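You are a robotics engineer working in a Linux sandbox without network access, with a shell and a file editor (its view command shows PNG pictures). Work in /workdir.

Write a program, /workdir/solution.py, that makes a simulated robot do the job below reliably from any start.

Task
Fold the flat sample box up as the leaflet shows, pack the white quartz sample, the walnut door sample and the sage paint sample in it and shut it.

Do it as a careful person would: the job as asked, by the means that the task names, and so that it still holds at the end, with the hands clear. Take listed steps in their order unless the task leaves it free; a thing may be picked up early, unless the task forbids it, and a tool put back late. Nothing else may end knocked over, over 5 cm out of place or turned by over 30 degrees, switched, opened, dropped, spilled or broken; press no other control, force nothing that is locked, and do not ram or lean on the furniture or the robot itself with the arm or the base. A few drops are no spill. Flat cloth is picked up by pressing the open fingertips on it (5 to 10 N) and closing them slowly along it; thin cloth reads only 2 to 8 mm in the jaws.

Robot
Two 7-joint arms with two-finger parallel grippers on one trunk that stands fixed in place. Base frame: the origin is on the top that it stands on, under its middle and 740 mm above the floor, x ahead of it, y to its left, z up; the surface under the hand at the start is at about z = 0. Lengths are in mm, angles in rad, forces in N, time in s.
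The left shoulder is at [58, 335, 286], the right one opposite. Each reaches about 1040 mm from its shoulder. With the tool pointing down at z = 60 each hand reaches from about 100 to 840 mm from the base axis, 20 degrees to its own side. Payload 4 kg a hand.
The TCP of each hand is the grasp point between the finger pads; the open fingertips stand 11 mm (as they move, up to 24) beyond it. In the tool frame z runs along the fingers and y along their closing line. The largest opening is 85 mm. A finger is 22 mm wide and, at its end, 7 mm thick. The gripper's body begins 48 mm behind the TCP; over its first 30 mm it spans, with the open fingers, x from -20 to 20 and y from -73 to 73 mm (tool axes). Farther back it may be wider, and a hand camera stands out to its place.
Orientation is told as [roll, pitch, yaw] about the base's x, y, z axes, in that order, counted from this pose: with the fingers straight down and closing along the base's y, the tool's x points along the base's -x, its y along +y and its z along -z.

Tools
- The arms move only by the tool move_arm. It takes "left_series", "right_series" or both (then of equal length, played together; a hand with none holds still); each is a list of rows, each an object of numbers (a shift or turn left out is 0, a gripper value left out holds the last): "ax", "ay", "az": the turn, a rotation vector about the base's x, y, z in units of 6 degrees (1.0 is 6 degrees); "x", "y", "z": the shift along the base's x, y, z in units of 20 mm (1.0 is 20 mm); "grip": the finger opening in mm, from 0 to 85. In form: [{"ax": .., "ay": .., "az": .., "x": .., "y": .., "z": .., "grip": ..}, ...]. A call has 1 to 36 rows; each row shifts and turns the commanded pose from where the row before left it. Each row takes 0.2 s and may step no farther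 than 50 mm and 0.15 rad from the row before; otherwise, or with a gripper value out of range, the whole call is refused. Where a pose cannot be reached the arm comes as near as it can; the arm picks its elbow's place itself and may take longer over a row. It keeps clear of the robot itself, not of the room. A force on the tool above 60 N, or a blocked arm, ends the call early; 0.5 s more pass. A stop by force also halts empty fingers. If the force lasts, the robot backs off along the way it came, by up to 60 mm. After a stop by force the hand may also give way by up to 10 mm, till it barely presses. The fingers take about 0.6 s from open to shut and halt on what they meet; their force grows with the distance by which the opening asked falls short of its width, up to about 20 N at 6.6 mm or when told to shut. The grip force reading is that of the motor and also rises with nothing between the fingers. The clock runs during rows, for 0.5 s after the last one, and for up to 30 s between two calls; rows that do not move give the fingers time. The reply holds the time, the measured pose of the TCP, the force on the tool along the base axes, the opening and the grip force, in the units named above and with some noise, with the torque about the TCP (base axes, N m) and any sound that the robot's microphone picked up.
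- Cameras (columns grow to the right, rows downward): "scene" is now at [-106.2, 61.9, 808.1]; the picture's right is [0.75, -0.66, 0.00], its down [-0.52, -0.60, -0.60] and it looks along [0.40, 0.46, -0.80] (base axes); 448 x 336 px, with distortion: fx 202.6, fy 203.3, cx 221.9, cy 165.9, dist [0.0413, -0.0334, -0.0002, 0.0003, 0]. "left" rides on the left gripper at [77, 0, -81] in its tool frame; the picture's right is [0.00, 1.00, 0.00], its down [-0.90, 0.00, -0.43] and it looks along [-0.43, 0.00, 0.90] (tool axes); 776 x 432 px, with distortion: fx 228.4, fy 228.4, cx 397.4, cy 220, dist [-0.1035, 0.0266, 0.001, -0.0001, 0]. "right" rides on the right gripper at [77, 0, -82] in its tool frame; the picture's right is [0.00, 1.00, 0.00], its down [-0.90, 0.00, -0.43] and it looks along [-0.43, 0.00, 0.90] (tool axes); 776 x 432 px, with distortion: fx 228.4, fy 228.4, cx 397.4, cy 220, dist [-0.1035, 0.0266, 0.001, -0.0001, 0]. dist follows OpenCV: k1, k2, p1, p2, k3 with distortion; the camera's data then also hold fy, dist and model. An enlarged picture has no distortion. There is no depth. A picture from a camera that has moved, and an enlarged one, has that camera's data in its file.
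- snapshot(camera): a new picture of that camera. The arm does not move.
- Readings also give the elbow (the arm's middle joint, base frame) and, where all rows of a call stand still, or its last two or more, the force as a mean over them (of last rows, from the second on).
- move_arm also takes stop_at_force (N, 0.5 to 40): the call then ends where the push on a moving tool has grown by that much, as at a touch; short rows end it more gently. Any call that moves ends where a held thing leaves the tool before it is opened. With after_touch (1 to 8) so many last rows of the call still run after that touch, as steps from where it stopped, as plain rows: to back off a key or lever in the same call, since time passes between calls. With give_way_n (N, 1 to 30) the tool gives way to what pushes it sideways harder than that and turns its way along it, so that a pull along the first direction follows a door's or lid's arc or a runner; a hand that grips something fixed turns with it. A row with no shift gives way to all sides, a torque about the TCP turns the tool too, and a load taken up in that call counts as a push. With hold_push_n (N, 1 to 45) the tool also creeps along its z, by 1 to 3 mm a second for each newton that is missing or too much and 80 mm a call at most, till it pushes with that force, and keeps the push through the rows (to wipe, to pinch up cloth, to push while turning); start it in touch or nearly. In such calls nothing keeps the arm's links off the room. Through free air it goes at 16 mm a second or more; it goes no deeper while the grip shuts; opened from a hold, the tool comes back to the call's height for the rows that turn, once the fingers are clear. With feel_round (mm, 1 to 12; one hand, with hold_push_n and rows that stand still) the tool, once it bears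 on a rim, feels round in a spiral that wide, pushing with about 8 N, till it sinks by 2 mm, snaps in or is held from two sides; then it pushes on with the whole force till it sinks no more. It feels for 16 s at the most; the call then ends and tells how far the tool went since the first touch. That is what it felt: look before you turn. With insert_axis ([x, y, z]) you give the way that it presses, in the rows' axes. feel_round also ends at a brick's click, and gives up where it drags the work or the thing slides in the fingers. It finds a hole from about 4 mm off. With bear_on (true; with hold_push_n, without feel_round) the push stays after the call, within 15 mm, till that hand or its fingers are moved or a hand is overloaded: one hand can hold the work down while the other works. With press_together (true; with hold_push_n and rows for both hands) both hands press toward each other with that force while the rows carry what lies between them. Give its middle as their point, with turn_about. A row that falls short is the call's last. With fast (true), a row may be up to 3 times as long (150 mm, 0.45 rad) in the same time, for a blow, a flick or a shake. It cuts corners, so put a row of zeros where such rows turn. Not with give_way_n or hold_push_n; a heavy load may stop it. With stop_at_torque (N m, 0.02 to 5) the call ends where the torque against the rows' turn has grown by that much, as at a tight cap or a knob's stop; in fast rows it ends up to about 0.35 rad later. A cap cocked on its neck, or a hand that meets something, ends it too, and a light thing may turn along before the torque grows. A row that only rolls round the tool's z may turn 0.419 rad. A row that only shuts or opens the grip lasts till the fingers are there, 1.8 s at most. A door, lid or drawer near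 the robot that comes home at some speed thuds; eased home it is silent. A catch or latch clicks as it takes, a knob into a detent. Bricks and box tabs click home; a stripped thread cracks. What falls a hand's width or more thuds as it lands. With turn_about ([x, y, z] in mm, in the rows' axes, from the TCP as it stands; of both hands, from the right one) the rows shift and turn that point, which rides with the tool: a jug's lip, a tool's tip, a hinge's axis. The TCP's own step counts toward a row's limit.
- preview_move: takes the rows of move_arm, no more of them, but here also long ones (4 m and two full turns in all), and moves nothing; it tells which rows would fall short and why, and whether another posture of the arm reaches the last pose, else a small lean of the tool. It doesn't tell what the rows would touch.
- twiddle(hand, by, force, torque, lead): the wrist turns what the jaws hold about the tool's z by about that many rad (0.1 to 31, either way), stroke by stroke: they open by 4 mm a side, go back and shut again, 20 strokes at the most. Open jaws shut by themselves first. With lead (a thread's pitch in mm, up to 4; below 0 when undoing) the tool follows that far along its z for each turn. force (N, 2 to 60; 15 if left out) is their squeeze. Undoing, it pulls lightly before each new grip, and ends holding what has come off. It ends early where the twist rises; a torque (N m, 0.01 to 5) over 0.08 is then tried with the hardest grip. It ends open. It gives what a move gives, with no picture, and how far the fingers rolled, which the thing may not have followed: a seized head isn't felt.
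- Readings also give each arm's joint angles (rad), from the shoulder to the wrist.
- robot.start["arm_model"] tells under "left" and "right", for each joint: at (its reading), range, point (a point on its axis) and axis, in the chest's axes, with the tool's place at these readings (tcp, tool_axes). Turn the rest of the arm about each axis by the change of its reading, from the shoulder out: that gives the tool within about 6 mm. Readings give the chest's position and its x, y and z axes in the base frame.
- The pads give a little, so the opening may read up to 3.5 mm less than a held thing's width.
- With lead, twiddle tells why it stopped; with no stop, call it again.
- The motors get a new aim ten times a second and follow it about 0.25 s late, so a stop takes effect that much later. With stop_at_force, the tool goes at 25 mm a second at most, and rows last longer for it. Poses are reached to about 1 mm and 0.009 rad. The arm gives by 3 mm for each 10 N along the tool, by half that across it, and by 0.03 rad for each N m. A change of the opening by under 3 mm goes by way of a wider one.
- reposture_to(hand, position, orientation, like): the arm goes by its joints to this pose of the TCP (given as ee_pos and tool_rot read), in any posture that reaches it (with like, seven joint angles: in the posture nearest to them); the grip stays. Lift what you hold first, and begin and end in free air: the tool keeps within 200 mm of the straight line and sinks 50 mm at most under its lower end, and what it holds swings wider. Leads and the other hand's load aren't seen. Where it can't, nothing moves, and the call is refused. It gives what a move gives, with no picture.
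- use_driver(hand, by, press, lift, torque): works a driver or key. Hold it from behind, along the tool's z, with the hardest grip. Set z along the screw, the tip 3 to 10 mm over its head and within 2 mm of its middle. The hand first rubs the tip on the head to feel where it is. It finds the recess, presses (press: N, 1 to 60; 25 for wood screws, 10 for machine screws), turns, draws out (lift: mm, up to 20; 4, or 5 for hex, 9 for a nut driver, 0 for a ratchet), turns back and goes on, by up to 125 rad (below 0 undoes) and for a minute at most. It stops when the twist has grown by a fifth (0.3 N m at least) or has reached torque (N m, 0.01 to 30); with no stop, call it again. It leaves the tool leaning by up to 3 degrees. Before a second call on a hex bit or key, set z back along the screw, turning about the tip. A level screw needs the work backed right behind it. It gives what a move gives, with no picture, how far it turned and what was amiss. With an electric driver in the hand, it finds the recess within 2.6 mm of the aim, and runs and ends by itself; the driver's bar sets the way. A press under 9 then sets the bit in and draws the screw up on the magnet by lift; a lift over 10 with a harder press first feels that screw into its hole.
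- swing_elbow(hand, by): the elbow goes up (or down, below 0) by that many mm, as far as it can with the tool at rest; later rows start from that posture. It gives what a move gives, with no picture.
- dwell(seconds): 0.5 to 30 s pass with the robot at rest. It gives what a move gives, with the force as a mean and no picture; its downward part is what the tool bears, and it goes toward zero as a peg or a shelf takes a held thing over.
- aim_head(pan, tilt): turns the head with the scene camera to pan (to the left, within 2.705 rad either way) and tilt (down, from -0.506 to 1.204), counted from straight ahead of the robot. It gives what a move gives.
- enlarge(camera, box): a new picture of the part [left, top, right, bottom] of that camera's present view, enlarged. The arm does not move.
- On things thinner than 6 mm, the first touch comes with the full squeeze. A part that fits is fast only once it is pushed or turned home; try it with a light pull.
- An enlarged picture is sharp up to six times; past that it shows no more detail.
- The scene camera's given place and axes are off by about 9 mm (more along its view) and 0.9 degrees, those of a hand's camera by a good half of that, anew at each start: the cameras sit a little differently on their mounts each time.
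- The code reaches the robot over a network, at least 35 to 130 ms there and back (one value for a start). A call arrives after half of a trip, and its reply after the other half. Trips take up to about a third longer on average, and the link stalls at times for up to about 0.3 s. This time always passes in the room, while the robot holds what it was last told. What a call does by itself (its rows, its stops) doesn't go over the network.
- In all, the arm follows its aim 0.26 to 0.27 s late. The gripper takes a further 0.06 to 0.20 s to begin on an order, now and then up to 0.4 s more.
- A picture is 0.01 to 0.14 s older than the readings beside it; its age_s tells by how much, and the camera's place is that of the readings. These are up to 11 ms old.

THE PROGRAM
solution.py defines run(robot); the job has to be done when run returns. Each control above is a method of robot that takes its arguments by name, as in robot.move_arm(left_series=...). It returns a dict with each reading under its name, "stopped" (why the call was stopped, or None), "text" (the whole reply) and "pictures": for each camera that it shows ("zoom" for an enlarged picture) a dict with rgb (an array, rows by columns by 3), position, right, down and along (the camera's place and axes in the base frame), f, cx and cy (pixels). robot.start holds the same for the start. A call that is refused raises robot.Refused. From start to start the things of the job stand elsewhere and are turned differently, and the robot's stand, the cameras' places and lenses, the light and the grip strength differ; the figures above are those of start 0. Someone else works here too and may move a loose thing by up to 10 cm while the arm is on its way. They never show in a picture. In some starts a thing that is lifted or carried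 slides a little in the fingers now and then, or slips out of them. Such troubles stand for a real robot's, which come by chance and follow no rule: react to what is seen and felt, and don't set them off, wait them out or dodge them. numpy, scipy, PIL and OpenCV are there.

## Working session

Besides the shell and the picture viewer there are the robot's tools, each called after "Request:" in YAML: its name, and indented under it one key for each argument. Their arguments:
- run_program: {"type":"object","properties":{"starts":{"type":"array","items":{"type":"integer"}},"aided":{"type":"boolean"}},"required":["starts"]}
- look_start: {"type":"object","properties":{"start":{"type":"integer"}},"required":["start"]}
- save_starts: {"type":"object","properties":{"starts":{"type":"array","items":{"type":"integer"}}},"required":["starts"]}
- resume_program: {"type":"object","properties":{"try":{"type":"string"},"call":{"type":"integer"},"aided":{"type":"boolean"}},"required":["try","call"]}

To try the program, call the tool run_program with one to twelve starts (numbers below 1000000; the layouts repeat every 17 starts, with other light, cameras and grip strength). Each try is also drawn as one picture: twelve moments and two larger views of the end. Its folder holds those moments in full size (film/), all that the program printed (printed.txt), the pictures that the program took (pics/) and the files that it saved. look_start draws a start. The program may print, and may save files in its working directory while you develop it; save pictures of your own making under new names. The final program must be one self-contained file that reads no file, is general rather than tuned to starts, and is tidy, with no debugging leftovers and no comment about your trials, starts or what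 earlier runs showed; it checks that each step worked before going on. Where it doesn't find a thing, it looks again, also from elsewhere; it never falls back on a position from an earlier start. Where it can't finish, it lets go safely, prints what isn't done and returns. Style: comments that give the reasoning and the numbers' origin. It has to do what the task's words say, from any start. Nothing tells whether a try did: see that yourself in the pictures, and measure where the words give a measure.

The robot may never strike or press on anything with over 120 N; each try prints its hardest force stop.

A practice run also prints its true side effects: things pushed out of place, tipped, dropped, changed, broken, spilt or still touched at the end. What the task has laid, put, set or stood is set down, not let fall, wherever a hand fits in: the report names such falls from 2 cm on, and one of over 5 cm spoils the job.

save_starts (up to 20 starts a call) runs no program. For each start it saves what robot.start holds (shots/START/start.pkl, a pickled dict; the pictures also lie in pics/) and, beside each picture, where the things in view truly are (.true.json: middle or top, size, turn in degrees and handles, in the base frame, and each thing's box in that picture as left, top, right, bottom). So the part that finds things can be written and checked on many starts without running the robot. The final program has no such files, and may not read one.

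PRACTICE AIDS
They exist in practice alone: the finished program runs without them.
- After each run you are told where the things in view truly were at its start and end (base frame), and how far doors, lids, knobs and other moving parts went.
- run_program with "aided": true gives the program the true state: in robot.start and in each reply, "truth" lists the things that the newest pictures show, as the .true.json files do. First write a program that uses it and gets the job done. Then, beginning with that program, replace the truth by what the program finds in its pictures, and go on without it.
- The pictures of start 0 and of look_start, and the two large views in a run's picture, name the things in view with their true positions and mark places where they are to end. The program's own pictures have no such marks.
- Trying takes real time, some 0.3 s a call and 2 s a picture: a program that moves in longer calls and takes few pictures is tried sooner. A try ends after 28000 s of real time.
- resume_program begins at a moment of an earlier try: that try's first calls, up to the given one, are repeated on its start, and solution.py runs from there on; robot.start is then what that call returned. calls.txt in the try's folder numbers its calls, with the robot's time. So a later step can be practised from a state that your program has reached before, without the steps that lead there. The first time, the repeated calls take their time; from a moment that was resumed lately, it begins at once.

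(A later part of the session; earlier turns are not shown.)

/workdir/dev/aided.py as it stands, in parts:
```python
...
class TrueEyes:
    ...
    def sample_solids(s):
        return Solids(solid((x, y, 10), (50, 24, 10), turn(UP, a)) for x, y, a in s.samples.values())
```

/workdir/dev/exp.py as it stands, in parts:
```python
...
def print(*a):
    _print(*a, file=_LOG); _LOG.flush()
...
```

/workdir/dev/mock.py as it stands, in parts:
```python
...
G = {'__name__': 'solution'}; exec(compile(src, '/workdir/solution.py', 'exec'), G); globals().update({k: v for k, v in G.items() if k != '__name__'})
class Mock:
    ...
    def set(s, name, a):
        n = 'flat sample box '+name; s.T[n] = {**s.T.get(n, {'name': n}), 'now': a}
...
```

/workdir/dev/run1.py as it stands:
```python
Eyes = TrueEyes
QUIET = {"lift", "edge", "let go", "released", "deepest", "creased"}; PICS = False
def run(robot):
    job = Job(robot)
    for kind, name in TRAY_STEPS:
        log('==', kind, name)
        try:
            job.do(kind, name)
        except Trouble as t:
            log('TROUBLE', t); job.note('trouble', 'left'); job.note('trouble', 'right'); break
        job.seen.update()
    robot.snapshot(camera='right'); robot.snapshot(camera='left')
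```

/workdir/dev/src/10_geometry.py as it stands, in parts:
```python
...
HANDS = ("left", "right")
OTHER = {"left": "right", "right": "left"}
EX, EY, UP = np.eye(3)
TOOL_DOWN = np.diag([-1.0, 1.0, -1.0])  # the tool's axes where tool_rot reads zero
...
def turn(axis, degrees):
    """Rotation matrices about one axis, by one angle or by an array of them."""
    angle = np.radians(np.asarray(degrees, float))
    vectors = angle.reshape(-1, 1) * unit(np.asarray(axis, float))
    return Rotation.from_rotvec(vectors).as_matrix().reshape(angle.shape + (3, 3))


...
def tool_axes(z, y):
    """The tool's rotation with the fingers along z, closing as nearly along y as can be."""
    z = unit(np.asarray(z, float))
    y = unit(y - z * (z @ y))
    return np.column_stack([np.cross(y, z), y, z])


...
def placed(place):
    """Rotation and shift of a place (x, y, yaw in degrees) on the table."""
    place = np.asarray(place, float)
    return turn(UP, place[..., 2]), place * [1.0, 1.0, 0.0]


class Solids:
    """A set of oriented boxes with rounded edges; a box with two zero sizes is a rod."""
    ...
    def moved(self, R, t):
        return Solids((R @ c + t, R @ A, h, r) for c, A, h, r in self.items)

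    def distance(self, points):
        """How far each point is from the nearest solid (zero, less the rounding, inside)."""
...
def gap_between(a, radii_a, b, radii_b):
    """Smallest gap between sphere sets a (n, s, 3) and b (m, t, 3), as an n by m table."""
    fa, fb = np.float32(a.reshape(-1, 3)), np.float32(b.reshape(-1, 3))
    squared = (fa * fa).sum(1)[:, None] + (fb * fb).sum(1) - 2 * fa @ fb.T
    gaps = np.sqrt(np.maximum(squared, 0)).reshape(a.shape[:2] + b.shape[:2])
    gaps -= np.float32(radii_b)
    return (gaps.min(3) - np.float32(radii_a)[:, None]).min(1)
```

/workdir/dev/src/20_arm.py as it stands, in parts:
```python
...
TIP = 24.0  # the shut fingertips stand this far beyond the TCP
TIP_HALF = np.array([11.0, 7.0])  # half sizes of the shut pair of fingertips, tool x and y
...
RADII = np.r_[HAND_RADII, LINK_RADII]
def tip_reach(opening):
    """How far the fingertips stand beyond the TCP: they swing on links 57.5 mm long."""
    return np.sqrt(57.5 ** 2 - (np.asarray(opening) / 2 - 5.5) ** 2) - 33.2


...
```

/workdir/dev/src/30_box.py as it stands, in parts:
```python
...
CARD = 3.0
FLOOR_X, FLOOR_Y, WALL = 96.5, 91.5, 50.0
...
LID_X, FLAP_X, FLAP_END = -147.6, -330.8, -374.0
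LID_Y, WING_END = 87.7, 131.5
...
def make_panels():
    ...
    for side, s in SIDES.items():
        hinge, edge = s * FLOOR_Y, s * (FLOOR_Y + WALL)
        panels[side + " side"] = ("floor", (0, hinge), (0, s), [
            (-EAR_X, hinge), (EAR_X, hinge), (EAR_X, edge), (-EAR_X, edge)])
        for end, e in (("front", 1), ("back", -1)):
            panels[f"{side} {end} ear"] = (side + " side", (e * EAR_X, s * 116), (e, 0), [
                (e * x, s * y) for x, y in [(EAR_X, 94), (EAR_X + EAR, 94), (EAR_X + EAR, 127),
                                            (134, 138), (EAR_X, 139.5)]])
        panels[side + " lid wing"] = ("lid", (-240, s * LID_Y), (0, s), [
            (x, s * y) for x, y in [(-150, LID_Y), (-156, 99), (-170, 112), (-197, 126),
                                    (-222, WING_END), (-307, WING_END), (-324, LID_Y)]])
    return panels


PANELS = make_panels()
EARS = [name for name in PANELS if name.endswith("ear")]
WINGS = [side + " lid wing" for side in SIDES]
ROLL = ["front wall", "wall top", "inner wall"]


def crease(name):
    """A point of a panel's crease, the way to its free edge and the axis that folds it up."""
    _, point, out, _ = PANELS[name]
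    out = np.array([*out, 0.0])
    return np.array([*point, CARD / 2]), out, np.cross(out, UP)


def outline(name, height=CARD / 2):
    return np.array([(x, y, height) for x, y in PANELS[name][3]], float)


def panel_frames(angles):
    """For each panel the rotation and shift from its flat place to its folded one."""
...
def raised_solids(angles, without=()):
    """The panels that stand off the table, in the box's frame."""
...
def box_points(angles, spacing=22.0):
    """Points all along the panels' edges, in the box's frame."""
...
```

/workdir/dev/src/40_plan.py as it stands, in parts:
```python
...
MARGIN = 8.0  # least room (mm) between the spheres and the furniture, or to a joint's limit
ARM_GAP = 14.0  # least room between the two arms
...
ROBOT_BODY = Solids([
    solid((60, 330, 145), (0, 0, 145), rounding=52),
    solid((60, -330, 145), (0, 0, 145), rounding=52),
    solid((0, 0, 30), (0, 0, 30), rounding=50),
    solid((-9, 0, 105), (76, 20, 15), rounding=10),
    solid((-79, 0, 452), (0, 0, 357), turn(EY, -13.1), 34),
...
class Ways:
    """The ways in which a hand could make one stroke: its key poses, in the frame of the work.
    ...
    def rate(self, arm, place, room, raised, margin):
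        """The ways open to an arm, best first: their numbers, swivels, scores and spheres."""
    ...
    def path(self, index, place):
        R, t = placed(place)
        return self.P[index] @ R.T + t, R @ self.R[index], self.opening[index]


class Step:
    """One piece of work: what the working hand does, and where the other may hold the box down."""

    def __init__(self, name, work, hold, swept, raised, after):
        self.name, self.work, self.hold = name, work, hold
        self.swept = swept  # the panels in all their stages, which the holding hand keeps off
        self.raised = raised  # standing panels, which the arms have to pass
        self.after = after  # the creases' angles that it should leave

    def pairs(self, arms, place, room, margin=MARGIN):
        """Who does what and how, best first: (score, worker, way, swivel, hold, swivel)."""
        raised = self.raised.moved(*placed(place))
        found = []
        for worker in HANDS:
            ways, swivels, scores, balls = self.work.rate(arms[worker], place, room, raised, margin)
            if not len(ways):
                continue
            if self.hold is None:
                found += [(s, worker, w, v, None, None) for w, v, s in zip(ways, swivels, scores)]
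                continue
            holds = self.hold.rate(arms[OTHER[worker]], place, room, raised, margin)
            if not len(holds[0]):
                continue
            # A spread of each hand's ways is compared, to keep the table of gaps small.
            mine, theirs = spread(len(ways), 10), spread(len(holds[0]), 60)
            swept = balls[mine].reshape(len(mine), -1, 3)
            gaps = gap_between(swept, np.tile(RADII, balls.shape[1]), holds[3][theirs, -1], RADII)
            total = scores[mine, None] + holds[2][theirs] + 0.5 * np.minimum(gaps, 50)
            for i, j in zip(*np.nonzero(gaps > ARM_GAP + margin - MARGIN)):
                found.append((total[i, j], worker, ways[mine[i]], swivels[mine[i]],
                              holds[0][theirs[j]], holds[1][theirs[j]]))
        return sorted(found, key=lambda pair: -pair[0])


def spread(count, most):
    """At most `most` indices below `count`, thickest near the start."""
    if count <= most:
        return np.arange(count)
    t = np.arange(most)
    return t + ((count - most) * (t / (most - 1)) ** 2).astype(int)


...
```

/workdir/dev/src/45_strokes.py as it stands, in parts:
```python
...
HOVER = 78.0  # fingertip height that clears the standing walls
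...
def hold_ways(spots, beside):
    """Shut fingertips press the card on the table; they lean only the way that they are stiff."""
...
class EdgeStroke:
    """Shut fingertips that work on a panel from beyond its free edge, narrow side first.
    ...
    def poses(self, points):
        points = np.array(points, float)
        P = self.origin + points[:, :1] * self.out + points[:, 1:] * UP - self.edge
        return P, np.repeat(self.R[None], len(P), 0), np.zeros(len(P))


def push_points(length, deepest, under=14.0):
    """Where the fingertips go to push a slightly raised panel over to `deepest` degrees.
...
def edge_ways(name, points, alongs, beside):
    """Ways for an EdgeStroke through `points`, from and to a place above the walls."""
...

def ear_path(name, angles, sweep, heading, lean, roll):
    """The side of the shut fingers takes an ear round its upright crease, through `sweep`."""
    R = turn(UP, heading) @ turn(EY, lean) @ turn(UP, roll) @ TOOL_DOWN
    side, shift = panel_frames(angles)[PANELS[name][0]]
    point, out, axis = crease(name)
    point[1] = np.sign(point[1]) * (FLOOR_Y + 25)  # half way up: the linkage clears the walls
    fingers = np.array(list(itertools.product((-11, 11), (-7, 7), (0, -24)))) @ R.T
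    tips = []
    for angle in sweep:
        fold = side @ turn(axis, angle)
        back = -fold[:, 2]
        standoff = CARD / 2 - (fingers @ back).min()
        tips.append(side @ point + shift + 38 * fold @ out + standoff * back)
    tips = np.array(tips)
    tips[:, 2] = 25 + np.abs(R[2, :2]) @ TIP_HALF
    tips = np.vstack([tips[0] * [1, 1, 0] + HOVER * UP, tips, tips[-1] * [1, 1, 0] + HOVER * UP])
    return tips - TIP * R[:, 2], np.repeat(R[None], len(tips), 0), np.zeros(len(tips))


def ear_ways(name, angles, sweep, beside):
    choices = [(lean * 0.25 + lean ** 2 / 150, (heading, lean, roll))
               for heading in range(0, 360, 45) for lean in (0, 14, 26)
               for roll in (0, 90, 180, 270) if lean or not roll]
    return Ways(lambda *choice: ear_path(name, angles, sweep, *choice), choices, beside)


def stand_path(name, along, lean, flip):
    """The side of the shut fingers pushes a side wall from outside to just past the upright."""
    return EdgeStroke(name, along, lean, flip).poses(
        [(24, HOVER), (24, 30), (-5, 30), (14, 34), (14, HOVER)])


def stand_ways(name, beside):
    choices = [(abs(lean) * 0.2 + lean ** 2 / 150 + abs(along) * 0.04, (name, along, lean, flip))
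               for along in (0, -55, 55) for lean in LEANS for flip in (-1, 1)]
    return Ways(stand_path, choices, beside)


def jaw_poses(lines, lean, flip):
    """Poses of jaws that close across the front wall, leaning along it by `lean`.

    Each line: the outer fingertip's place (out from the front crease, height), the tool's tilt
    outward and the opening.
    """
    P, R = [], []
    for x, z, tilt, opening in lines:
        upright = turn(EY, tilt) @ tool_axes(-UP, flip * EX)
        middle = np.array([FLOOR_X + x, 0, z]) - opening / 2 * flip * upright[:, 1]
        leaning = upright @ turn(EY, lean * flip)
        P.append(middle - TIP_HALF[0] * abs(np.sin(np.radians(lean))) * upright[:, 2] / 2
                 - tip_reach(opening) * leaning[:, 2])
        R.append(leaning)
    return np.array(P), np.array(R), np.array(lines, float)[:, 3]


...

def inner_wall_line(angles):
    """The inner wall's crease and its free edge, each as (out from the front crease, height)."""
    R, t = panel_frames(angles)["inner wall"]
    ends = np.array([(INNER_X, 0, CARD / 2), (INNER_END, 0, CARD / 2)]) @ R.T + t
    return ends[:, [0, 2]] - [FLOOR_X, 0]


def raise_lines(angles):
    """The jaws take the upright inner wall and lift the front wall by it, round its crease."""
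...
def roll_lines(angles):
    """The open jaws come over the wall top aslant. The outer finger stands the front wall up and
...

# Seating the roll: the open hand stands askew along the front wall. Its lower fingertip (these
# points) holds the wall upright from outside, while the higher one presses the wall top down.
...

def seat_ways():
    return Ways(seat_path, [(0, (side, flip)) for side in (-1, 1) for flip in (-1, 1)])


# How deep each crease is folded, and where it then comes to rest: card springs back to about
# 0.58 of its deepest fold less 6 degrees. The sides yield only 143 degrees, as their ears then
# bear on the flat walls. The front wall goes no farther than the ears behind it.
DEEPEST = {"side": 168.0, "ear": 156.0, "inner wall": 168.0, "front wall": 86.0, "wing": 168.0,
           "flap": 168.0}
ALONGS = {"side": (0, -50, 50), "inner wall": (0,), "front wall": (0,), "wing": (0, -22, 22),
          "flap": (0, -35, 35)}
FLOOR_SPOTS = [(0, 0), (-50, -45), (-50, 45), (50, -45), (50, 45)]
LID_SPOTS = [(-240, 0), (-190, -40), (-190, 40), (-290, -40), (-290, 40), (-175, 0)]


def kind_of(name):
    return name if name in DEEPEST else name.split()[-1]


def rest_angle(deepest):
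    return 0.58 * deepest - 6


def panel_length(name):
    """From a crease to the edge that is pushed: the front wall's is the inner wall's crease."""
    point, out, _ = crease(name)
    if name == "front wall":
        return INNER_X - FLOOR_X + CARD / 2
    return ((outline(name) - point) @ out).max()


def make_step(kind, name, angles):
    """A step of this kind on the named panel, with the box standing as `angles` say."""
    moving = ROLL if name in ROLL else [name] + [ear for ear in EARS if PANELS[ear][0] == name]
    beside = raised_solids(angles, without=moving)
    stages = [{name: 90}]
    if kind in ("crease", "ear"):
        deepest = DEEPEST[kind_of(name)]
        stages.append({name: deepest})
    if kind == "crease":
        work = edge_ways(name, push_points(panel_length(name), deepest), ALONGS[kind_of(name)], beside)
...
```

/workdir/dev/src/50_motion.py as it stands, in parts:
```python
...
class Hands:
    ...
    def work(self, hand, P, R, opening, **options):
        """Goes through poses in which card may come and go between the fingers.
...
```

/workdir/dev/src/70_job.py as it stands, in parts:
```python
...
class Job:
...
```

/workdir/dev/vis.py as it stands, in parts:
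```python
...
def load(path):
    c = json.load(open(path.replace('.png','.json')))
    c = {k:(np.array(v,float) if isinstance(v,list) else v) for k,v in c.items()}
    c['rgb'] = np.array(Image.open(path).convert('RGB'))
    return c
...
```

```bash
cd /workdir; cat > dev/t_first.py <<'EOF'
import sys; sys.path.insert(0,'/workdir/dev')
from mock import *
steps = {n: make_step('crease', n, {}) for n in ('left side','right side','inner wall')}
for k in [0,1,2,3,4,5,6,7,8,9,10,11,12,14,15,16]:
    m = Mock(k); G['TRUTH'].clear(); job = Job(m); out=[]
    t0=time.time()
    for n, st in steps.items():
        p = st.pairs(job.arms, job.seen.place, job.seen.room); q = st.pairs(job.arms, job.seen.place, job.seen.room+job.seen.sample_solids())
        out.append(f"{n}: {len(p)}/{len(q)} " + (f"{p[0][0]:.0f}{p[0][1][0]} {st.work.choices[p[0][2]]}" if p else ''))
    x,y,a = job.seen.place
    print(k, job.seen.place.round(), f'ab=({(x+y)*.707:.0f},{(x-y)*.707:.0f})', ' | '.join(out), f'{(time.time()-t0)/6:.3f}')
EOF
python3 dev/t_first.py
```

```text
0 [279. 312.  32.] ab=(418,-23) left side: 130/130 67r (50, 0, -1) | right side: 214/214 70l (50, 12, -1) | inner wall: 220/220 76l (0, 0, 1) 0.079
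1 [ 121. -169.   86.] ab=(-34,205) left side: 0/0  | right side: 25/29 49l (0, 0, 1) | inner wall: 49/49 50r (0, 24, 1) 0.043
2 [281. 279.  30.] ab=(396,1) left side: 170/170 43r (50, 24, -1) | right side: 192/192 70l (50, 12, -1) | inner wall: 206/249 76l (0, 0, 1) 0.040
3 [ 162. -113. -264.] ab=(35,194) left side: 32/22 59r (0, 0, 1) | right side: 47/26 55l (-50, 12, 1) | inner wall: 165/176 60r (0, 12, -1) 0.076
4 [317. 380.  23.] ab=(493,-45) left side: 140/132 70r (50, 0, 1) | right side: 243/235 69l (50, 0, 1) | inner wall: 308/326 72l (0, 0, 1) 0.077
5 [331. 408.  23.] ab=(522,-54) left side: 91/88 67r (50, 12, -1) | right side: 293/257 66l (0, 12, 1) | inner wall: 431/431 72l (0, 0, 1) 0.062
6 [195. 233.  43.] ab=(303,-27) left side: 70/70 44r (0, 0, -1) | right side: 220/220 56l (50, 34, -1) | inner wall: 165/165 72l (0, 12, 1) 0.060
7 [268. 349.  38.] ab=(436,-57) left side: 165/153 66r (0, 12, 1) | right side: 320/320 71l (50, 12, -1) | inner wall: 411/0 74l (0, 0, 1) 0.059
8 [301. 419.  55.] ab=(509,-83) left side: 236/292 71r (50, 12, -1) | right side: 376/376 67l (50, 0, -1) | inner wall: 478/478 72l (0, 0, 1) 0.059
9 [312. 362.  18.] ab=(477,-35) left side: 96/96 63r (50, 12, -1) | right side: 197/197 73l (50, 0, 1) | inner wall: 254/262 73l (0, 0, 1) 0.059
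10 [274. 349.  50.] ab=(440,-53) left side: 177/177 60l (-50, 0, -1) | right side: 367/367 70l (50, 12, -1) | inner wall: 372/344 76l (0, 0, 1) 0.060
11 [286. 342.  50.] ab=(444,-40) left side: 0/0  | right side: 317/317 71l (50, 12, -1) | inner wall: 355/376 76l (0, 0, 1) 0.041
12 [266. 427.  35.] ab=(490,-114) left side: 164/164 67r (50, 12, 1) | right side: 331/331 68l (50, 0, 1) | inner wall: 425/425 72l (0, 0, 1) 0.062
14 [278. 379.  71.] ab=(464,-71) left side: 381/297 66r (50, 12, 1) | right side: 410/410 61l (50, 24, -1) | inner wall: 426/432 72l (0, 0, 1) 0.059
15 [236. 404.  60.] ab=(452,-119) left side: 273/234 64r (50, 12, -1) | right side: 378/378 67l (50, 12, 1) | inner wall: 448/339 72l (0, 0, 1) 0.056
16 [251. 425.  32.] ab=(478,-123) left side: 158/158 60r (50, 12, -1) | right side: 321/321 68l (50, 0, 1) | inner wall: 392/392 72l (0, 0, 1) 0.056
```

```bash
cd /workdir; cp -r dev/src tmp/src_v1; python3 - <<'EOF'
import re
p='dev/src/30_box.py'; s=open(p).read()
s=s.replace('("lid", (-240, s * LID_Y), (0, s), [','("lid", (-265, s * LID_Y), (0, s), [')
open(p,'w').write(s)

p='dev/src/45_strokes.py'; s=open(p).read()
a=s.index('def ear_path'); b=s.index('def stand_path')
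s=s[:a]+'''def ear_path(name, angles, sweep, heading, lean, roll):
    """The side of the shut fingers takes an ear round its upright crease, through `sweep`.

    The push also tips the side wall inward, and the ear's end then drags on the card under it.
    So the fingertips begin low and far out, and rise only once the ear is well on its way.
    """
    R = turn(UP, heading) @ turn(EY, lean) @ turn(UP, roll) @ TOOL_DOWN
    side, shift = panel_frames(angles)[PANELS[name][0]]
    point, out, axis = crease(name)
    fingers = np.array(list(itertools.product((-11, 11), (-7, 7), (0, -24)))) @ R.T
    tips = []
    for angle in sweep:
        share = np.clip(angle / 70, 0, 1)
        height = 17 + 8 * share
        point[1] = np.sign(point[1]) * (FLOOR_Y + height)
        fold = side @ turn(axis, angle)
        back = -fold[:, 2]
        standoff = CARD / 2 - (fingers @ back).min()
        tip = side @ point + shift + (45 - 7 * share) * fold @ out + standoff * back
        tips.append([*tip[:2], height + np.abs(R[2, :2]) @ TIP_HALF])
    tips = np.array([[*tips[0][:2], HOVER], *tips, [*tips[-1][:2], HOVER]])
    return tips - TIP * R[:, 2], np.repeat(R[None], len(tips), 0), np.zeros(len(tips))


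def ear_ways(name, angles, sweep, beside):
    """Early in the sweep the fingertips have to lead: the hand may not lean over the ear."""
    side = panel_frames(angles)[PANELS[name][0]][0]
    backs = -(side @ turn(crease(name)[2], np.array([0.0, 40.0])))[:, :, 2]
    choices = [(lean * 0.25 + lean ** 2 / 150, (heading, lean, roll))
               for heading in range(0, 360, 30) for lean in (0, 14, 26)
               for roll in (0, 90, 180, 270) if lean or not roll
               if (backs @ turn(UP, heading) @ EX).min() * lean > -0.5]
    return Ways(lambda *choice: ear_path(name, angles, sweep, *choice), choices, beside)


'''+s[b:]
a=s.index('def jaw_poses'); b=s.index('def inner_wall_line')
s=s[:a]+'''def jaw_poses(name, lines, along, lean, flip):
    """Poses of jaws that close across a panel's crease, leaning along it by `lean`.

    Each line: the outer fingertip's place (out from the crease, height), the tool's tilt outward
    and the opening.
    """
    point, out, axis = crease(name)
    P, R = [], []
    for x, z, tilt, opening in lines:
        upright = turn(axis, -tilt) @ tool_axes(-UP, flip * out)
        middle = (point * [1, 1, 0] + along * axis + x * out + z * UP
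                  - opening / 2 * flip * upright[:, 1])
        leaning = upright @ turn(EY, lean * flip)
        P.append(middle - TIP_HALF[0] * abs(np.sin(np.radians(lean))) * upright[:, 2] / 2
                 - tip_reach(opening) * leaning[:, 2])
        R.append(leaning)
    return np.array(P), np.array(R), np.array(lines, float)[:, 3]


def jaw_ways(name, lines, alongs, beside):
    choices = [(abs(lean) * 0.3 + lean ** 2 / 100 + abs(along) * 0.04, (along, lean, flip))
               for along in alongs for lean in LEANS for flip in (-1, 1)]
    return Ways(lambda *choice: jaw_poses(name, lines, *choice), choices, beside)


'''+s[b:]
a=s.index('# Seating the roll')
s=s[:a]+'''def seat_ways():
    """Shut fingertips press on the wall top, their end level across it."""
    def make(along, lean, flip):
        R = turn(EX, lean) @ tool_axes(-UP, flip * EX)
        tip = np.array([(FLOOR_X - 4.5, along, z + abs(R[2, 0]) * TIP_HALF[0]) for z in (84, 54)])
        return tip - TIP * R[:, 2], [R, R], [0, 0]

    return Ways(make, [(abs(lean) * 0.3 + lean ** 2 / 100, (along, lean, flip))
                       for along in (-66, -40, 40, 66) for lean in LEANS for flip in (-1, 1)])


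def grip_lines(name, angles):
    """Jaws come down over a standing wall and shut on it, half way up."""
    if name == "front wall":
        middle = 3.35 - CARD - 3.7  # the roll is 9.7 mm thick, inward of its crease
    else:
        middle = 30 * np.cos(np.radians(angles[name]))
    return [(middle + 24, HOVER, 0, 48), (middle + 24, 25, 0, 48), (middle, 25, 0, 0)]


def lift_lid_lines():
    """The jaws take the standing flap and lift the lid by it, round the back wall's crease."""
    def line(wall, opening, above=0.0):
        sine, cosine = np.sin(np.radians(wall)), np.cos(np.radians(wall))
        root = np.array([LID_REACH * (cosine - 1), LID_REACH * sine + CARD / 2])
        tilt = -0.6 * wall  # the flap's own crease takes up the rest of the turn
        sine, cosine = np.sin(np.radians(tilt)), np.cos(np.radians(tilt))
        tip = root + (19 + above) * np.array([sine, cosine]) + opening / 2 * np.array([cosine, -sine])
        return *tip, tilt, opening

    return ([line(0, 44, 56), line(0, 44)] + [line(wall, 0) for wall in np.linspace(0, 50, 6)]
            + [line(28, 0), line(28, 50), line(28, 50, 50)])


def lid_points(start, end):
    """Where the fingertips go to push the lid from behind, from one slope to another.

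    Points are (way out from the back wall's crease, height). Up to 90 degrees the back wall and
    the lid rise as one, with the fingers' side at the lid's end. Then the wall stands against
    the ears and the lid goes on alone, with the fingers' end on its back.
    """
    points = []
    for slope in np.linspace(start, end, int((end - start) / 7) + 2):
        a, wall = np.radians([slope, min(slope, 90)])
        radius = LID_LENGTH - 20 * np.clip((slope - 70) / 25, 0, 1) - 20 * np.clip(
            (slope - 110) / 40, 0, 1)
        drop = 20 * np.clip((95 - slope) / 25, 0, 1)
        points.append((BACK * np.cos(wall) + radius * np.cos(a) + CARD / 2 * np.sin(a),
                       BACK * np.sin(wall) + radius * np.sin(a) + CARD / 2 * (1 - np.cos(a)) - drop))
    return np.array(points)


def lid_ways(points, beside):
    keys = points[np.linspace(0, len(points) - 1, 5).astype(int)]
    keys = np.vstack([keys[0] + (35, 50), keys[0] + (35, -15), keys, keys[-1] + (0, 40)])
    choices = [(abs(lean) * 0.2 + lean ** 2 / 150 + abs(along) * 0.08, (along, lean, flip))
               for along in (0, -45, 45) for lean in LEANS for flip in (-1, 1)]
    return Ways(lambda *choice: EdgeStroke("back wall", *choice).poses(keys), choices, beside)


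# How deep each crease is folded. Held there for some seconds, card springs back to 0.6 of that.
# The sides yield only 162 degrees, as their ears then bear on the flat walls.
DEEPEST = {"side": 168.0, "ear": 156.0, "inner wall": 168.0, "wing": 168.0, "flap": 168.0}
ALONGS = {"side": (0, -50, 50), "inner wall": (0, -40, 40), "wing": (0, -22, 22),
          "flap": (0, -35, 35)}
FLOOR_SPOTS = [(0, 0), (-50, -45), (-50, 45), (50, -45), (50, 45)]
LID_SPOTS = [(-240, 0), (-190, -40), (-190, 40), (-290, -40), (-290, 40), (-175, 0)]


def kind_of(name):
    return name if name in DEEPEST else name.split()[-1]


def panel_length(name):
    """From a crease to the panel's free edge."""
    point, out, _ = crease(name)
    return ((outline(name) - point) @ out).max()


def make_step(kind, name, angles):
    """A step of this kind on the named panel, with the box standing as `angles` say."""
    if kind in ("lift", "upright", "shut"):
        moving = ["back wall", "lid"] + LID_FLAPS
    else:
        moving = ROLL if name in ROLL else [name] + [e for e in EARS if PANELS[e][0] == name]
    beside = raised_solids(angles, without=moving)
    stages, then = [{name: 90}], None
    if kind in ("crease", "ear"):
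        deepest = DEEPEST[kind_of(name)]
        stages.append({name: deepest})
    if kind == "crease":
        work = edge_ways(name, push_points(panel_length(name), deepest), ALONGS[kind_of(name)], beside)
    elif kind == "ear":
        work = ear_ways(name, angles, [angles.get(name, 0) - 22, 40, 100, deepest], beside)
    elif kind == "stand":
        work = stand_ways(name, beside)
    elif kind == "raise":
        work = jaw_ways(name, raise_lines(angles), (0, -45, 45), beside)
    elif kind == "roll":
        work, then = jaw_ways(name, roll_lines(angles), (0, -45, 45), beside), seat_ways()
        stages.append({name: 90, "wall top": 20, "inner wall": 120})
    elif kind == "lift":
        work, stages = jaw_ways("lid flap", lift_lid_lines(), (0, -30, 30), beside), [{name: 50}]
    else:
        slope = angles.get("back wall", 0) + angles.get("lid", 0)
        work = lid_ways(lid_points(slope - 4, 98 if kind == "upright" else 180), beside)
        stages = [{"back wall": 92, "lid": 12}]
    swept = sum((raised_solids({**angles, **stage}, set(PANELS) - set(moving))
                 for stage in stages), raised_solids(angles))
    hold = None if kind == "shut" else hold_ways(
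        LID_SPOTS if name in LID_FLAPS else FLOOR_SPOTS, swept)
    return Step(work, hold, swept, raised_solids(angles), then)


def after(kind, name, angles):
    """The angles that a step is expected to leave."""
    rest = {"side": 90, "ear": 79, "inner wall": 89, "wing": 98, "flap": 98}
    if kind == "crease":
        ears = {ear: -41 for ear in EARS if PANELS[ear][0] == name}
        top = {"wall top": 11} if name == "inner wall" else {}
        return {**angles, name: rest[kind_of(name)], **ears, **top}
    return {**angles, **{
        "ear": {name: rest["ear"], PANELS[name][0]: 81}, "stand": {name: 89}, "raise": {name: 29},
        "roll": dict.fromkeys(ROLL + EARS[::2], 90), "lift": {name: 24}, "upright": {name: 52},
        "shut": {"back wall": 90, "lid": 90}}[kind]}


TRAY_STEPS = [("crease", "right side"), ("crease", "left side"), ("ear", "right back ear"),
              ("ear", "right front ear"), ("stand", "right side"), ("ear", "left front ear"),
              ("ear", "left back ear"), ("stand", "left side"), ("crease", "inner wall"),
              ("raise", "front wall"), ("roll", "front wall")]
LID_STEPS = [("crease", name) for name in LID_FLAPS] + [("lift", "back wall"),
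                                                         ("upright", "back wall")]
'''
open(p,'w').write(s)

p='dev/src/30_box.py'; s=open(p).read()
s=s.replace('''ROLL = ["front wall", "wall top", "inner wall"]''','''ROLL = ["front wall", "wall top", "inner wall"]
LID_FLAPS = ["lid flap"] + WINGS
BACK, LID_LENGTH, LID_REACH = -LID_X - FLOOR_X, LID_X - FLAP_X, -FLAP_X - FLOOR_X''')
open(p,'w').write(s)

p='dev/src/40_plan.py'; s=open(p).read()
a=s.index('class Step'); b=s.index('def spread')
s=s[:a]+'''class Step:
    """One piece of work: what the working hand does, and where the other may hold the box down."""

    def __init__(self, work, hold, swept, raised, then=None):
        self.work, self.hold = work, hold
        self.swept = swept  # the panels in all their stages, which the holding hand keeps off
        self.raised = raised  # standing panels, which the arms have to pass
        self.then = then  # what the other hand does while the working one rests in its last place

    def rate_work(self, arms, worker, place, room, margin):
        raised = self.raised.moved(*placed(place))
        rated = self.work.rate(arms[worker], place, room, raised, margin)
        if self.then is None or not len(rated[0]):
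            return rated
        _, _, scores, balls = self.then.rate(arms[OTHER[worker]], place, room, raised, margin)
        if not len(scores):
            return [a[:0] for a in rated]
        gaps = gap_between(rated[3][:, -2], RADII, balls[:, -1], RADII)
        best = np.where(gaps > ARM_GAP + margin - MARGIN, scores + np.minimum(gaps, 40), -1e3).max(1)
        rated[2] = rated[2] + (best - 70) / 2
        order = np.argsort(-rated[2])[:(best > -1e3).sum()]
        return [a[order] for a in rated]

    def pairs(self, arms, place, room, margin=MARGIN):
        """Who does what and how, best first: (score, worker, way, swivel, hold, swivel)."""
        raised = self.raised.moved(*placed(place))
        found = []
        for worker in HANDS:
            ways, swivels, scores, balls = self.rate_work(arms, worker, place, room, margin)
            if not len(ways):
                continue
            if self.hold is None:
                found += [(s + 55, worker, w, v, None, None)
                          for w, v, s in zip(ways, swivels, scores)]
                continue
            holds = self.hold.rate(arms[OTHER[worker]], place, room, raised, margin)
            if not len(holds[0]):
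                continue
            # A spread of each hand's ways is compared, to keep the table of gaps small.
            mine, theirs = spread(len(ways), 10), spread(len(holds[0]), 60)
            swept = balls[mine].reshape(len(mine), -1, 3)
            gaps = gap_between(swept, np.tile(RADII, balls.shape[1]), holds[3][theirs, -1], RADII)
            total = scores[mine, None] + holds[2][theirs] + 0.5 * np.minimum(gaps, 50)
            for i, j in zip(*np.nonzero(gaps > ARM_GAP + margin - MARGIN)):
                found.append((total[i, j], worker, ways[mine[i]], swivels[mine[i]],
                              holds[0][theirs[j]], holds[1][theirs[j]]))
        return sorted(found, key=lambda pair: -pair[0])


'''+s[b:]
open(p,'w').write(s)
EOF
dev/build.sh dev/truthroom.py dev/aided.py dev/run1.py
cat > dev/t_map.py <<'EOF'
import sys; sys.path.insert(0,'/workdir/dev')
from mock import *
k=int(sys.argv[1]); group=sys.argv[2]
m = Mock(k); G['TRUTH'].clear(); job = Job(m); room=job.seen.room
angles={}; steps=[]
for kind,name in TRAY_STEPS+LID_STEPS+[('shut','lid')]:
    t0=time.time(); st=make_step(kind,name,angles); steps.append((kind,name,st,angles)); angles=G['after'](kind,name,angles)
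    if len(sys.argv)<4: print(kind,name,len(st.work.P), st.hold and len(st.hold.P), f'{time.time()-t0:.2f}')
sel={'tray':[s for s in steps[:11] if s[0]!='stand'],'lid':steps[11:16],'shut':steps[16:]}[group]
A=job.seen.wall_d<500
fixed=Solids(room.items[len(ROBOT_BODY.items):])
for dyaw in eval(sys.argv[3]):
    print('yaw',dyaw)
    for b in (range(120,-161,-40) if A else range(440,119,-40)):
        row=''
        for a in (range(60,781,40) if A else range(-300,401,40)):
            place=np.array([(a+b)*.7071,(a-b)*.7071,45+dyaw]) if A else np.array([b,a,90+dyaw])
            R,t=placed(place); pts=np.vstack([box_points(s[3]) for s in (sel[0],sel[-1])])@R.T+t
            if fixed.distance(pts).min()<10 or ROBOT_BODY.distance(pts[pts[:,2]>6]).min(initial=99)<10: row+='   .'; continue
            worst=99
            for i,(kind,name,st,_) in enumerate(sel):
                p=st.pairs(job.arms,place,room)
                if not p: worst=f'x{i}'; break
                worst=min(worst,int(p[0][0]))
            row+=f'{worst:>4}'
        print(f'{b:5d}',row,flush=True)
    print('     ',''.join(f'{a:4d}' for a in (range(60,781,40) if A else range(-300,401,40))))
EOF
(timeout 500 python3 dev/t_map.py 0 lid "[-20,0,20,180]" > tmp/m1.txt 2>&1 &) ; timeout 500 python3 dev/t_map.py 0 tray "[-30,-10,10,30]" > tmp/m2.txt 2>&1; sleep 20; cat tmp/m2.txt tmp/m1.txt
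```

```text
yaw -30
  120    .   .   .   .   .   .   .   .   .   .   .   .   .   .   .   .   .  x1  x0
   80    .   .   .   .   .   .   .   .   .   .   .   .   .   .   .   .  x2  x1  x0
   40    .   .   .   .   .   .   .   .   .   .   .   .   .   .   .  x8  x1  x1  x0
    0    .   .   .   .   .   .   .   .   .   .   .   .   .  x8  x8  x8  x1  x1  x0
  -40    .   .   .   .  x2   .   .   .  x2  x2  x2  37  20  x8  x8  x8  x1  x0  x0
  -80    .   .   .   .   .   .   .   .   .  x2  44  44  32  x8  x1  x1  x1  x0  x0
 -120    .   .   .   .   .   .   .   .   .   .  42  40  35  x8  x8  x1  x1  x0  x0
 -160    .   .   .   .   .   .  x1   .   .   .  x5  x5  27  x1  x1  x1  x0  x0  x0
        60 100 140 180 220 260 300 340 380 420 460 500 540 580 620 660 700 740 780
yaw -10
  120    .   .   .   .   .   .   .   .   .   .   .   .   .   .   .   .   .   .   .
   80    .   .   .   .   .   .   .   .   .   .   .   .   .   .   .   .   .   .   .
   40    .   .   .   .   .   .   .   .   .   .   .   .   .   .   .   .  x2  x1  x0
    0    .   .   .  x3  x0  x8  x2   .   .   .   .   .  x2  x8  x8  x8  x2  x1  x0
  -40    .   .   .  x3  x3   .   .   .   .  x2  x2  x2  x8  x8  x8  x8  x2  x0  x0
  -80    .   .   .   .   .   .   .   .   .  x2  x2  x2  x8  x8  x8  x2  x1  x0  x0
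 -120    .   .   .   .   .   .   .   .   .   .  x2  x2  x8  x8  x8  x1  x1  x0  x0
 -160    .   .   .   .   .   .  x2   .   .   .  x2  x8  x8  x8  x1  x1  x0  x0  x0
        60 100 140 180 220 260 300 340 380 420 460 500 540 580 620 660 700 740 780
yaw 10
  120    .   .   .   .   .   .   .   .   .   .   .   .   .   .   .   .   .   .   .
   80    .   .   .   .   .   .   .   .   .   .   .   .   .   .   .   .   .   .   .
   40    .   .   .  x1  x1   .   .   .   .   .   .   .   .   .   .   .   .   .   .
    0    .   .   .  x2  x1  x1  x0  x1  x1  x1  x1  x2   .   .   .   .   .   .   .
  -40    .   .   .   .   .   .   .  x2  x2  x2  x2  x2  x2  x2  x2  x2  x2  x0  x0
  -80    .   .   .   .   .   .   .   .   .   .  x2  x2  x2  x2  x2  x2  x1  x0  x0
 -120    .   .   .   .   .   .   .   .   .   .  x2  x2  x2  x2  x2  x2  x0  x0  x0
 -160    .   .   .   .   .  x1   .   .   .   .  x2  x2  x2  x2  x2  x1  x0  x0  x0
        60 100 140 180 220 260 300 340 380 420 460 500 540 580 620 660 700 740 780
yaw 30
  120    .   .   .   .   .   .   .   .   .   .   .   .   .   .   .   .   .   .   .
   80    .   .   .   .   .   .   .   .   .   .   .   .   .   .   .   .   .   .   .
   40    .   .   .   .   .   .   .   .   .   .   .   .   .   .   .   .   .   .   .
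    0    .   .   .   .   .   .   .   .   .   .   .   .   .   .   .   .   .   .   .
  -40    .   .   .   .   .   .   .   .   .   .   .   .   .   .   .   .   .   .   .
  -80    .   .   .   .   .   .   .   .   .  x2   .   .   .   .   .   .   .   .   .
 -120    .   .   .   .   .   .   .   .   .   .  x2  x2  x2  x2  x2  x2  x0  x0  x0
 -160    .   .   .   .   .  x0   .   .   .   .   .  x2  x2  x2  x2  x1  x0  x0  x0
        60 100 140 180 220 260 300 340 380 420 460 500 540 580 620 660 700 740 780
yaw -20
  120    .   .   .   .   .   .   .   .   .   .   .   .   .   .   .   .   .   .   .
   80    .   .   .   .   .   .   .   .   .   .   .   .   .   .  45  x4  x3  x3  x3
   40    .   .   .   .   .   .   .   .   .   .   .   .   .   .  43  x4  x3  x3  x3
    0    .   .   .   .   .   .   .   .   .   .   .   .   .   .  39  x4  x3  x3  x3
  -40    .   .   .   .   .   .   .   .   .   .   .   .   .   .  x0  x0  x0  x3  x3
  -80    .   .   .   .   .   .   .   .   .   .   .   .   .   .   .  x0  x3  x1  x1
 -120    .   .   .   .   .   .   .   .   .   .   .   .   .   .   .  x1  x1  x1  x1
 -160   x4   .   .   .   .   .  x1   .   .   .   .   .   .   .   .  x1  x1  x1  x1
        60 100 140 180 220 260 300 340 380 420 460 500 540 580 620 660 700 740 780
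yaw 0
  120    .   .   .   .   .   .   .   .   .   .   .   .   .   .   .   .   .   .   .
   80    .   .   .   .   .   .   .   .   .   .   .   .   .   .   .   .   .   .   .
   40    .   .   .   .   .   .   .   .   .  x0  x0  x1  x1   .   .   .   .   .   .
    0    .   .   .   .   .   .   .   .   .  x0  x0  x2  x2  x1  x1  x1  x1  x1  x1
  -40    .   .   .   .   .   .   .   .   .   .  x2  x2  x2  x2  x3  x3  x3  x3  x3
  -80    .   .   .   .   .   .   .   .   .   .   .   .   .   .   .  x3  x3  x3  x3
 -120    .   .   .   .   .   .   .   .   .   .   .   .   .   .   .  x3  x3  x3  x3
 -160   x4  x4   .   .   .   .   .   .   .   .   .   .   .   .   .  x0  x0  x3  x3
        60 100 140 180 220 260 300 340 380 420 460 500 540 580 620 660 700 740 780
yaw 20
  120    .   .   .   .   .   .   .   .   .   .   .   .   .   .   .   .   .   .   .
   80    .   .   .   .   .   .   .   .   .   .   .   .   .   .   .   .   .   .   .
   40    .   .   .   .   .   .   .   .   .   .   .   .   .   .   .   .   .   .   .
    0    .   .   .   .   .   .   .   .   .   .   .   .   .   .   .   .   .   .   .
  -40    .   .   .   .   .   .   .   .   .  x1   .   .   .   .   .   .   .   .   .
  -80    .   .   .   .   .   .   .   .   .   .  24  x2  x2  x1  x1  x1  x1  x3  x3
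 -120    .   .   .   .   .   .   .   .   .   .   .   .  x2  x2  x2  x3  x3  x3  x3
 -160    .   .   .   .   .   .   .   .   .   .   .   .   .   .   .  x3  x3  x0  x0
        60 100 140 180 220 260 300 340 380 420 460 500 540 580 620 660 700 740 780
yaw 180
  120    .   .   .   .   .   .   .   .   .   .   .   .   .   .   .  x0  x0  x0  x0
   80    .   .   .   .   .   .   .   .   .   .   .   .   .   .   .  x0  x0  x0  x0
   40    .   .   .   .   .   .   .   .  62  62  58  49  x0  x0  x0  x0  x0  x0  x0
    0    .   .   .  x2  x2  x2  x2  62  62  60  58  36  x0  x0  x0  x0  x0  x0  x0
  -40    .   .   .   .   .   .   .   .   .  55  56  x0  x0  x0  x0  x0  x0  x0  x0
  -80    .   .   .   .   .   .   .   .   .   .  39  x0  x0  x0  x0  x0  x0  x0  x0
 -120    .   .   .   .   .   .   .   .   .   .  x2  x0  x0  x0  x0  x0  x0  x0  x0
 -160    .   .   .   .   .   .   .   .   .   .  x0  x0  x0  x0  x0  x0  x0  x0  x0
        60 100 140 180 220 260 300 340 380 420 460 500 540 580 620 660 700 740 780
```

```bash
cd /workdir; cp solution.py tmp/sol_map.py; cat > dev/t_map2.py <<'EOF'
import sys; sys.path.insert(0,'/workdir/dev')
from mock import *
for k in map(int,sys.argv[1:]):
    m = Mock(k); G['TRUTH'].clear(); job = Job(m); room=job.seen.room
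    angles={}; steps=[]
    for kind,name in TRAY_STEPS+LID_STEPS+[('shut','lid')]:
        steps.append((kind,name,make_step(kind,name,angles),box_points(angles))); angles=G['after'](kind,name,angles)
    A=job.seen.wall_d<500
    fixed=Solids(room.items[len(ROBOT_BODY.items):])
    Bs=list(range(120,-161,-40) if A else range(440,119,-40)); As=list(range(140,701,40) if A else range(-260,301,40)); Ys=list(range(-180,180,20))
    S=np.full((len(Ys),len(Bs),len(As),len(steps)),-2.)
    for iy,dyaw in enumerate(Ys):
      for ib,b in enumerate(Bs):
        for ia,a in enumerate(As):
            place=np.array([(a+b)*.7071,(a-b)*.7071,45+dyaw]) if A else np.array([b,a,90+dyaw])
            R,t=placed(place)
            for i,(kind,name,st,pts) in enumerate(steps):
                if kind=='stand': S[iy,ib,ia,i]=99; continue
                pts=pts@R.T+t
                if fixed.distance(pts).min()<10 or ROBOT_BODY.distance(pts[pts[:,2]>6]).min(initial=99)<10: continue
                p=st.pairs(job.arms,place,room)
                S[iy,ib,ia,i]=max(p[0][0],0) if p else -1
    np.savez(f'/workdir/tmp/map{k}.npz',S=S,As=As,Bs=Bs,Ys=Ys); print(k,'done',flush=True)
EOF
python3 -c "
import pickle
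s=pickle.load(open('shots/0/start.pkl','rb')); print(s['arm_model']['left']['range'])"
(OMP_NUM_THREADS=1 OPENBLAS_NUM_THREADS=1 nohup python3 dev/t_map2.py 0 6 > tmp/m1.txt 2>&1 &) ; (OMP_NUM_THREADS=1 OPENBLAS_NUM_THREADS=1 nohup python3 dev/t_map2.py 15 1 > tmp/m2.txt 2>&1 &); sleep 570; cat tmp/m1.txt tmp/m2.txt
```

```text
[[-3.05433, 3.05433], [-2.19911, 2.19911], [-3.05433, 3.05433], [0.03491, 2.53073], [-3.05433, 3.05433], [-2.04204, 2.04204], [-3.05433, 3.05433]]
0 done
15 done
1 done
```

```bash
cd /workdir; cat > dev/t_map3.py <<'EOF'
import numpy as np,sys
names=['rs','ls','rbe','rfe','-','lfe','lbe','-','iw','raise','roll','flap','lw','rw','lift','up','shut']
for k in sys.argv[1:]:
    d=np.load(f'/workdir/tmp/map{k}.npz'); S=d['S']; As,Bs,Ys=d['As'],d['Bs'],d['Ys']
    print('== start',k)
    for label,idx in (('tray',range(0,11)),('sides+ears',range(0,8)),('front',range(8,11)),('flaps',range(11,14)),('lid',range(11,16)),('shut',[16]),('all',range(17))):
        M=S[...,list(idx)].min(-1); out=[]
        for iy,y in enumerate(Ys):
            if M[iy].max()>0:
                ib,ia=np.unravel_index(M[iy].argmax(),M[iy].shape); out.append(f'{y}:{M[iy].max():.0f}@{As[ia]},{Bs[ib]}/{(M[iy]>0).sum()}')
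        print(label, '  '.join(out))
EOF
sleep 100; cat tmp/m1.txt; python3 dev/t_map3.py 0 15 1 6
```

```text
0 done
6 done
== start 0
tray -180:35@540,-160/3  -140:32@420,-40/1  -120:48@500,-80/5  -100:37@580,-120/5  -60:28@540,-80/1  -40:47@460,-80/7  -20:37@500,-80/3  120:38@580,-80/3  140:46@660,40/5  160:48@580,-40/8
sides+ears -180:38@540,-160/7  -160:41@620,-40/2  -140:57@580,-80/6  -120:52@460,-120/8  -100:37@580,-120/7  -60:38@580,-80/4  -40:57@460,-80/12  -20:58@540,0/21  0:38@540,-160/7  120:38@580,-80/3  140:58@460,-80/14  160:52@500,-120/21
front -180:43@580,0/8  -140:41@540,-40/7  -120:52@540,-80/8  -100:59@540,-120/15  -80:62@500,-160/11  -60:43@460,-80/11  -40:47@460,-40/16  -20:61@420,-40/12  0:39@420,40/3  20:26@220,40/2  100:41@620,0/2  120:48@580,0/5  140:59@620,40/11  160:63@580,40/14
flaps -180:63@340,0/12  -160:63@380,40/18  -140:62@380,0/12  -120:58@420,-80/12  -100:52@500,-80/11  -80:50@260,-160/4  -60:58@180,-40/5  -40:59@700,120/7  -20:51@700,0/10  0:47@700,-80/6  20:48@700,-160/7  40:46@700,-160/2  140:57@500,-80/4  160:60@420,-80/13
lid -180:62@380,40/12  -160:62@380,40/16  -140:62@380,0/12  -120:58@420,-80/12  -100:52@500,-80/7  -60:58@180,-40/3  -40:43@660,120/2  -20:45@620,80/3  20:24@460,-80/1  160:55@420,0/4
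shut -180:80@580,40/51  -160:80@620,80/60  -140:80@660,120/54  -120:80@700,120/50  -100:80@700,120/50  -80:80@700,-160/44  -60:80@700,-160/41  -40:79@660,-120/33  -20:79@700,120/33  0:79@700,80/42  20:80@700,40/42  40:80@700,-40/41  60:80@700,-120/33  80:80@700,0/27  100:80@700,-80/29  120:80@140,-80/37  140:80@620,-80/33  160:80@540,40/43
all -140:32@420,-40/1
== start 15
tray -180:35@540,-160/2  -120:36@460,-120/1  -100:37@580,-120/4  -40:47@460,-80/6  -20:37@500,-80/3  160:44@620,-80/2
sides+ears -180:39@540,-160/6  -140:47@580,-120/1  -120:52@460,-120/4  -100:37@580,-120/4  -60:26@580,-120/1  -40:52@460,-80/6  -20:55@500,-120/13  0:39@540,-160/6  160:52@500,-120/12
front -180:41@540,-120/5  -140:33@460,-80/3  -120:36@460,-120/2  -100:49@500,-120/10  -80:33@540,-160/5  -60:34@500,-160/5  -40:47@460,-120/12  -20:58@420,-80/9  0:27@420,-40/1  20:27@340,0/1  40:43@180,80/2  160:61@580,-40/4
flaps -180:55@460,-40/4  -160:63@300,0/13  -140:63@380,0/10  -120:58@420,-80/9  -100:53@500,-80/11  -80:51@260,-160/4  -60:59@140,-80/5  -40:41@300,-160/1  -20:51@700,0/3  0:48@700,-120/3  20:48@700,-160/6  40:44@500,-160/2  160:41@460,-160/1
lid -180:55@460,-40/3  -160:62@340,0/11  -140:62@380,0/10  -120:58@420,-80/9  -100:53@500,-80/7  -60:59@140,-80/3
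shut -180:80@580,0/41  -160:80@620,0/45  -140:80@660,-40/37  -120:80@700,0/35  -100:80@700,0/41  -80:80@700,-160/34  -60:79@700,-160/27  -40:79@700,-120/18  -20:76@700,-160/19  0:79@580,0/31  20:79@380,0/35  40:79@700,-80/35  60:80@700,-120/25  80:80@700,-160/11  100:80@700,-160/12  120:80@700,-160/23  140:80@620,-80/27  160:80@620,-120/35
all 
== start 1
tray -120:31@260,280/3  -40:33@220,240/2  160:51@260,320/6
sides+ears -160:58@180,320/2  -140:60@180,320/8  -120:60@180,320/9  -100:62@260,320/4  -60:59@140,280/7  -40:59@220,280/5  -20:55@300,280/2  120:55@140,200/3  140:57@220,240/1  160:59@220,320/6
front -180:60@260,320/12  -160:57@300,320/14  -140:63@300,320/8  -120:37@180,160/9  -100:14@140,120/1  -80:15@20,160/1  -60:47@300,280/1  -40:47@140,240/8  -20:51@-20,160/5  160:51@260,320/8
flaps -180:62@260,280/13  -160:59@140,400/21  -140:53@100,400/5  -100:59@140,120/8  -80:59@-140,120/8  -40:60@260,400/3  -20:44@300,400/2  40:26@260,240/1  100:46@180,120/1  120:62@60,160/12  140:61@180,160/17  160:63@220,240/15
lid -180:62@260,280/9  -160:59@140,400/18  -140:52@140,400/4  -100:59@140,120/1  -80:56@-140,120/1  -40:60@260,400/3  -20:44@300,400/2  100:46@180,120/1  120:60@180,160/5  140:57@180,160/11  160:62@220,240/13
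shut -180:80@100,440/45  -160:79@300,440/36  -140:80@60,400/21  -120:79@20,360/16  -100:80@140,440/28  -80:80@220,320/32  -60:80@260,280/27  -40:80@180,400/24  -20:80@300,440/26  0:80@300,440/25  20:80@260,360/18  40:80@260,280/16  60:80@180,160/16  80:80@140,160/5  100:80@100,160/10  120:80@60,160/16  140:80@-100,120/31  160:80@60,360/45
all 160:30@300,240/2
== start 6
tray -180:35@540,-160/4  -160:18@540,0/1  -140:47@500,-40/8  -120:49@500,-80/11  -100:38@580,-120/6  -80:34@540,-40/1  -60:47@420,-40/7  -40:48@460,-40/13  -20:37@500,-80/3  100:45@540,0/4  120:47@460,-40/10  140:58@580,40/14  160:52@540,40/13
sides+ears -180:39@540,-160/13  -160:62@540,0/9  -140:62@540,-40/17  -120:58@540,0/22  -100:48@580,40/13  -80:56@500,0/10  -60:56@420,-40/22  -40:64@500,40/30  -20:59@540,-40/29  0:39@540,-160/10  80:43@580,-120/5  100:55@540,0/4  120:52@460,-40/12  140:64@500,40/27  160:52@500,-120/29
front -180:50@580,0/9  -160:37@500,0/3  -140:58@580,40/13  -120:59@540,-40/15  -100:59@540,-120/16  -80:62@500,-160/18  -60:47@460,0/17  -40:60@420,0/25  -20:65@420,0/20  0:46@420,0/4  100:45@540,0/7  120:48@580,0/12  140:64@540,80/19  160:64@580,40/21
flaps -180:64@260,40/25  -160:64@340,40/20  -140:63@420,40/17  -120:59@540,120/20  -100:53@500,-80/12  -80:57@540,120/6  -60:59@140,-80/8  -40:60@700,120/10  -20:57@700,80/12  0:48@700,-120/10  20:49@700,-120/9  40:60@660,-120/5  60:63@660,-120/7  80:65@580,-160/4  100:56@500,-160/2  120:56@540,-40/8  140:64@380,0/16  160:65@340,40/21
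lid -180:63@420,80/21  -160:63@380,40/18  -140:63@420,40/16  -120:58@420,-80/18  -100:53@500,-80/8  -60:59@140,-80/3  -40:49@580,120/5  -20:46@620,80/5  20:18@460,-80/1  100:12@580,-120/1  140:35@420,40/1  160:63@340,40/12
shut -180:80@540,120/60  -160:80@620,80/68  -140:80@660,120/63  -120:80@700,120/63  -100:80@700,120/59  -80:80@700,-160/50  -60:80@700,-160/49  -40:79@700,120/41  -20:80@420,40/44  0:80@420,80/53  20:80@380,0/51  40:80@700,0/48  60:80@700,40/40  80:80@700,0/39  100:80@700,-80/39  120:80@140,-80/45  140:80@620,-80/44  160:80@620,-120/52
all -140:45@460,-40/2  -120:47@500,-40/1
```

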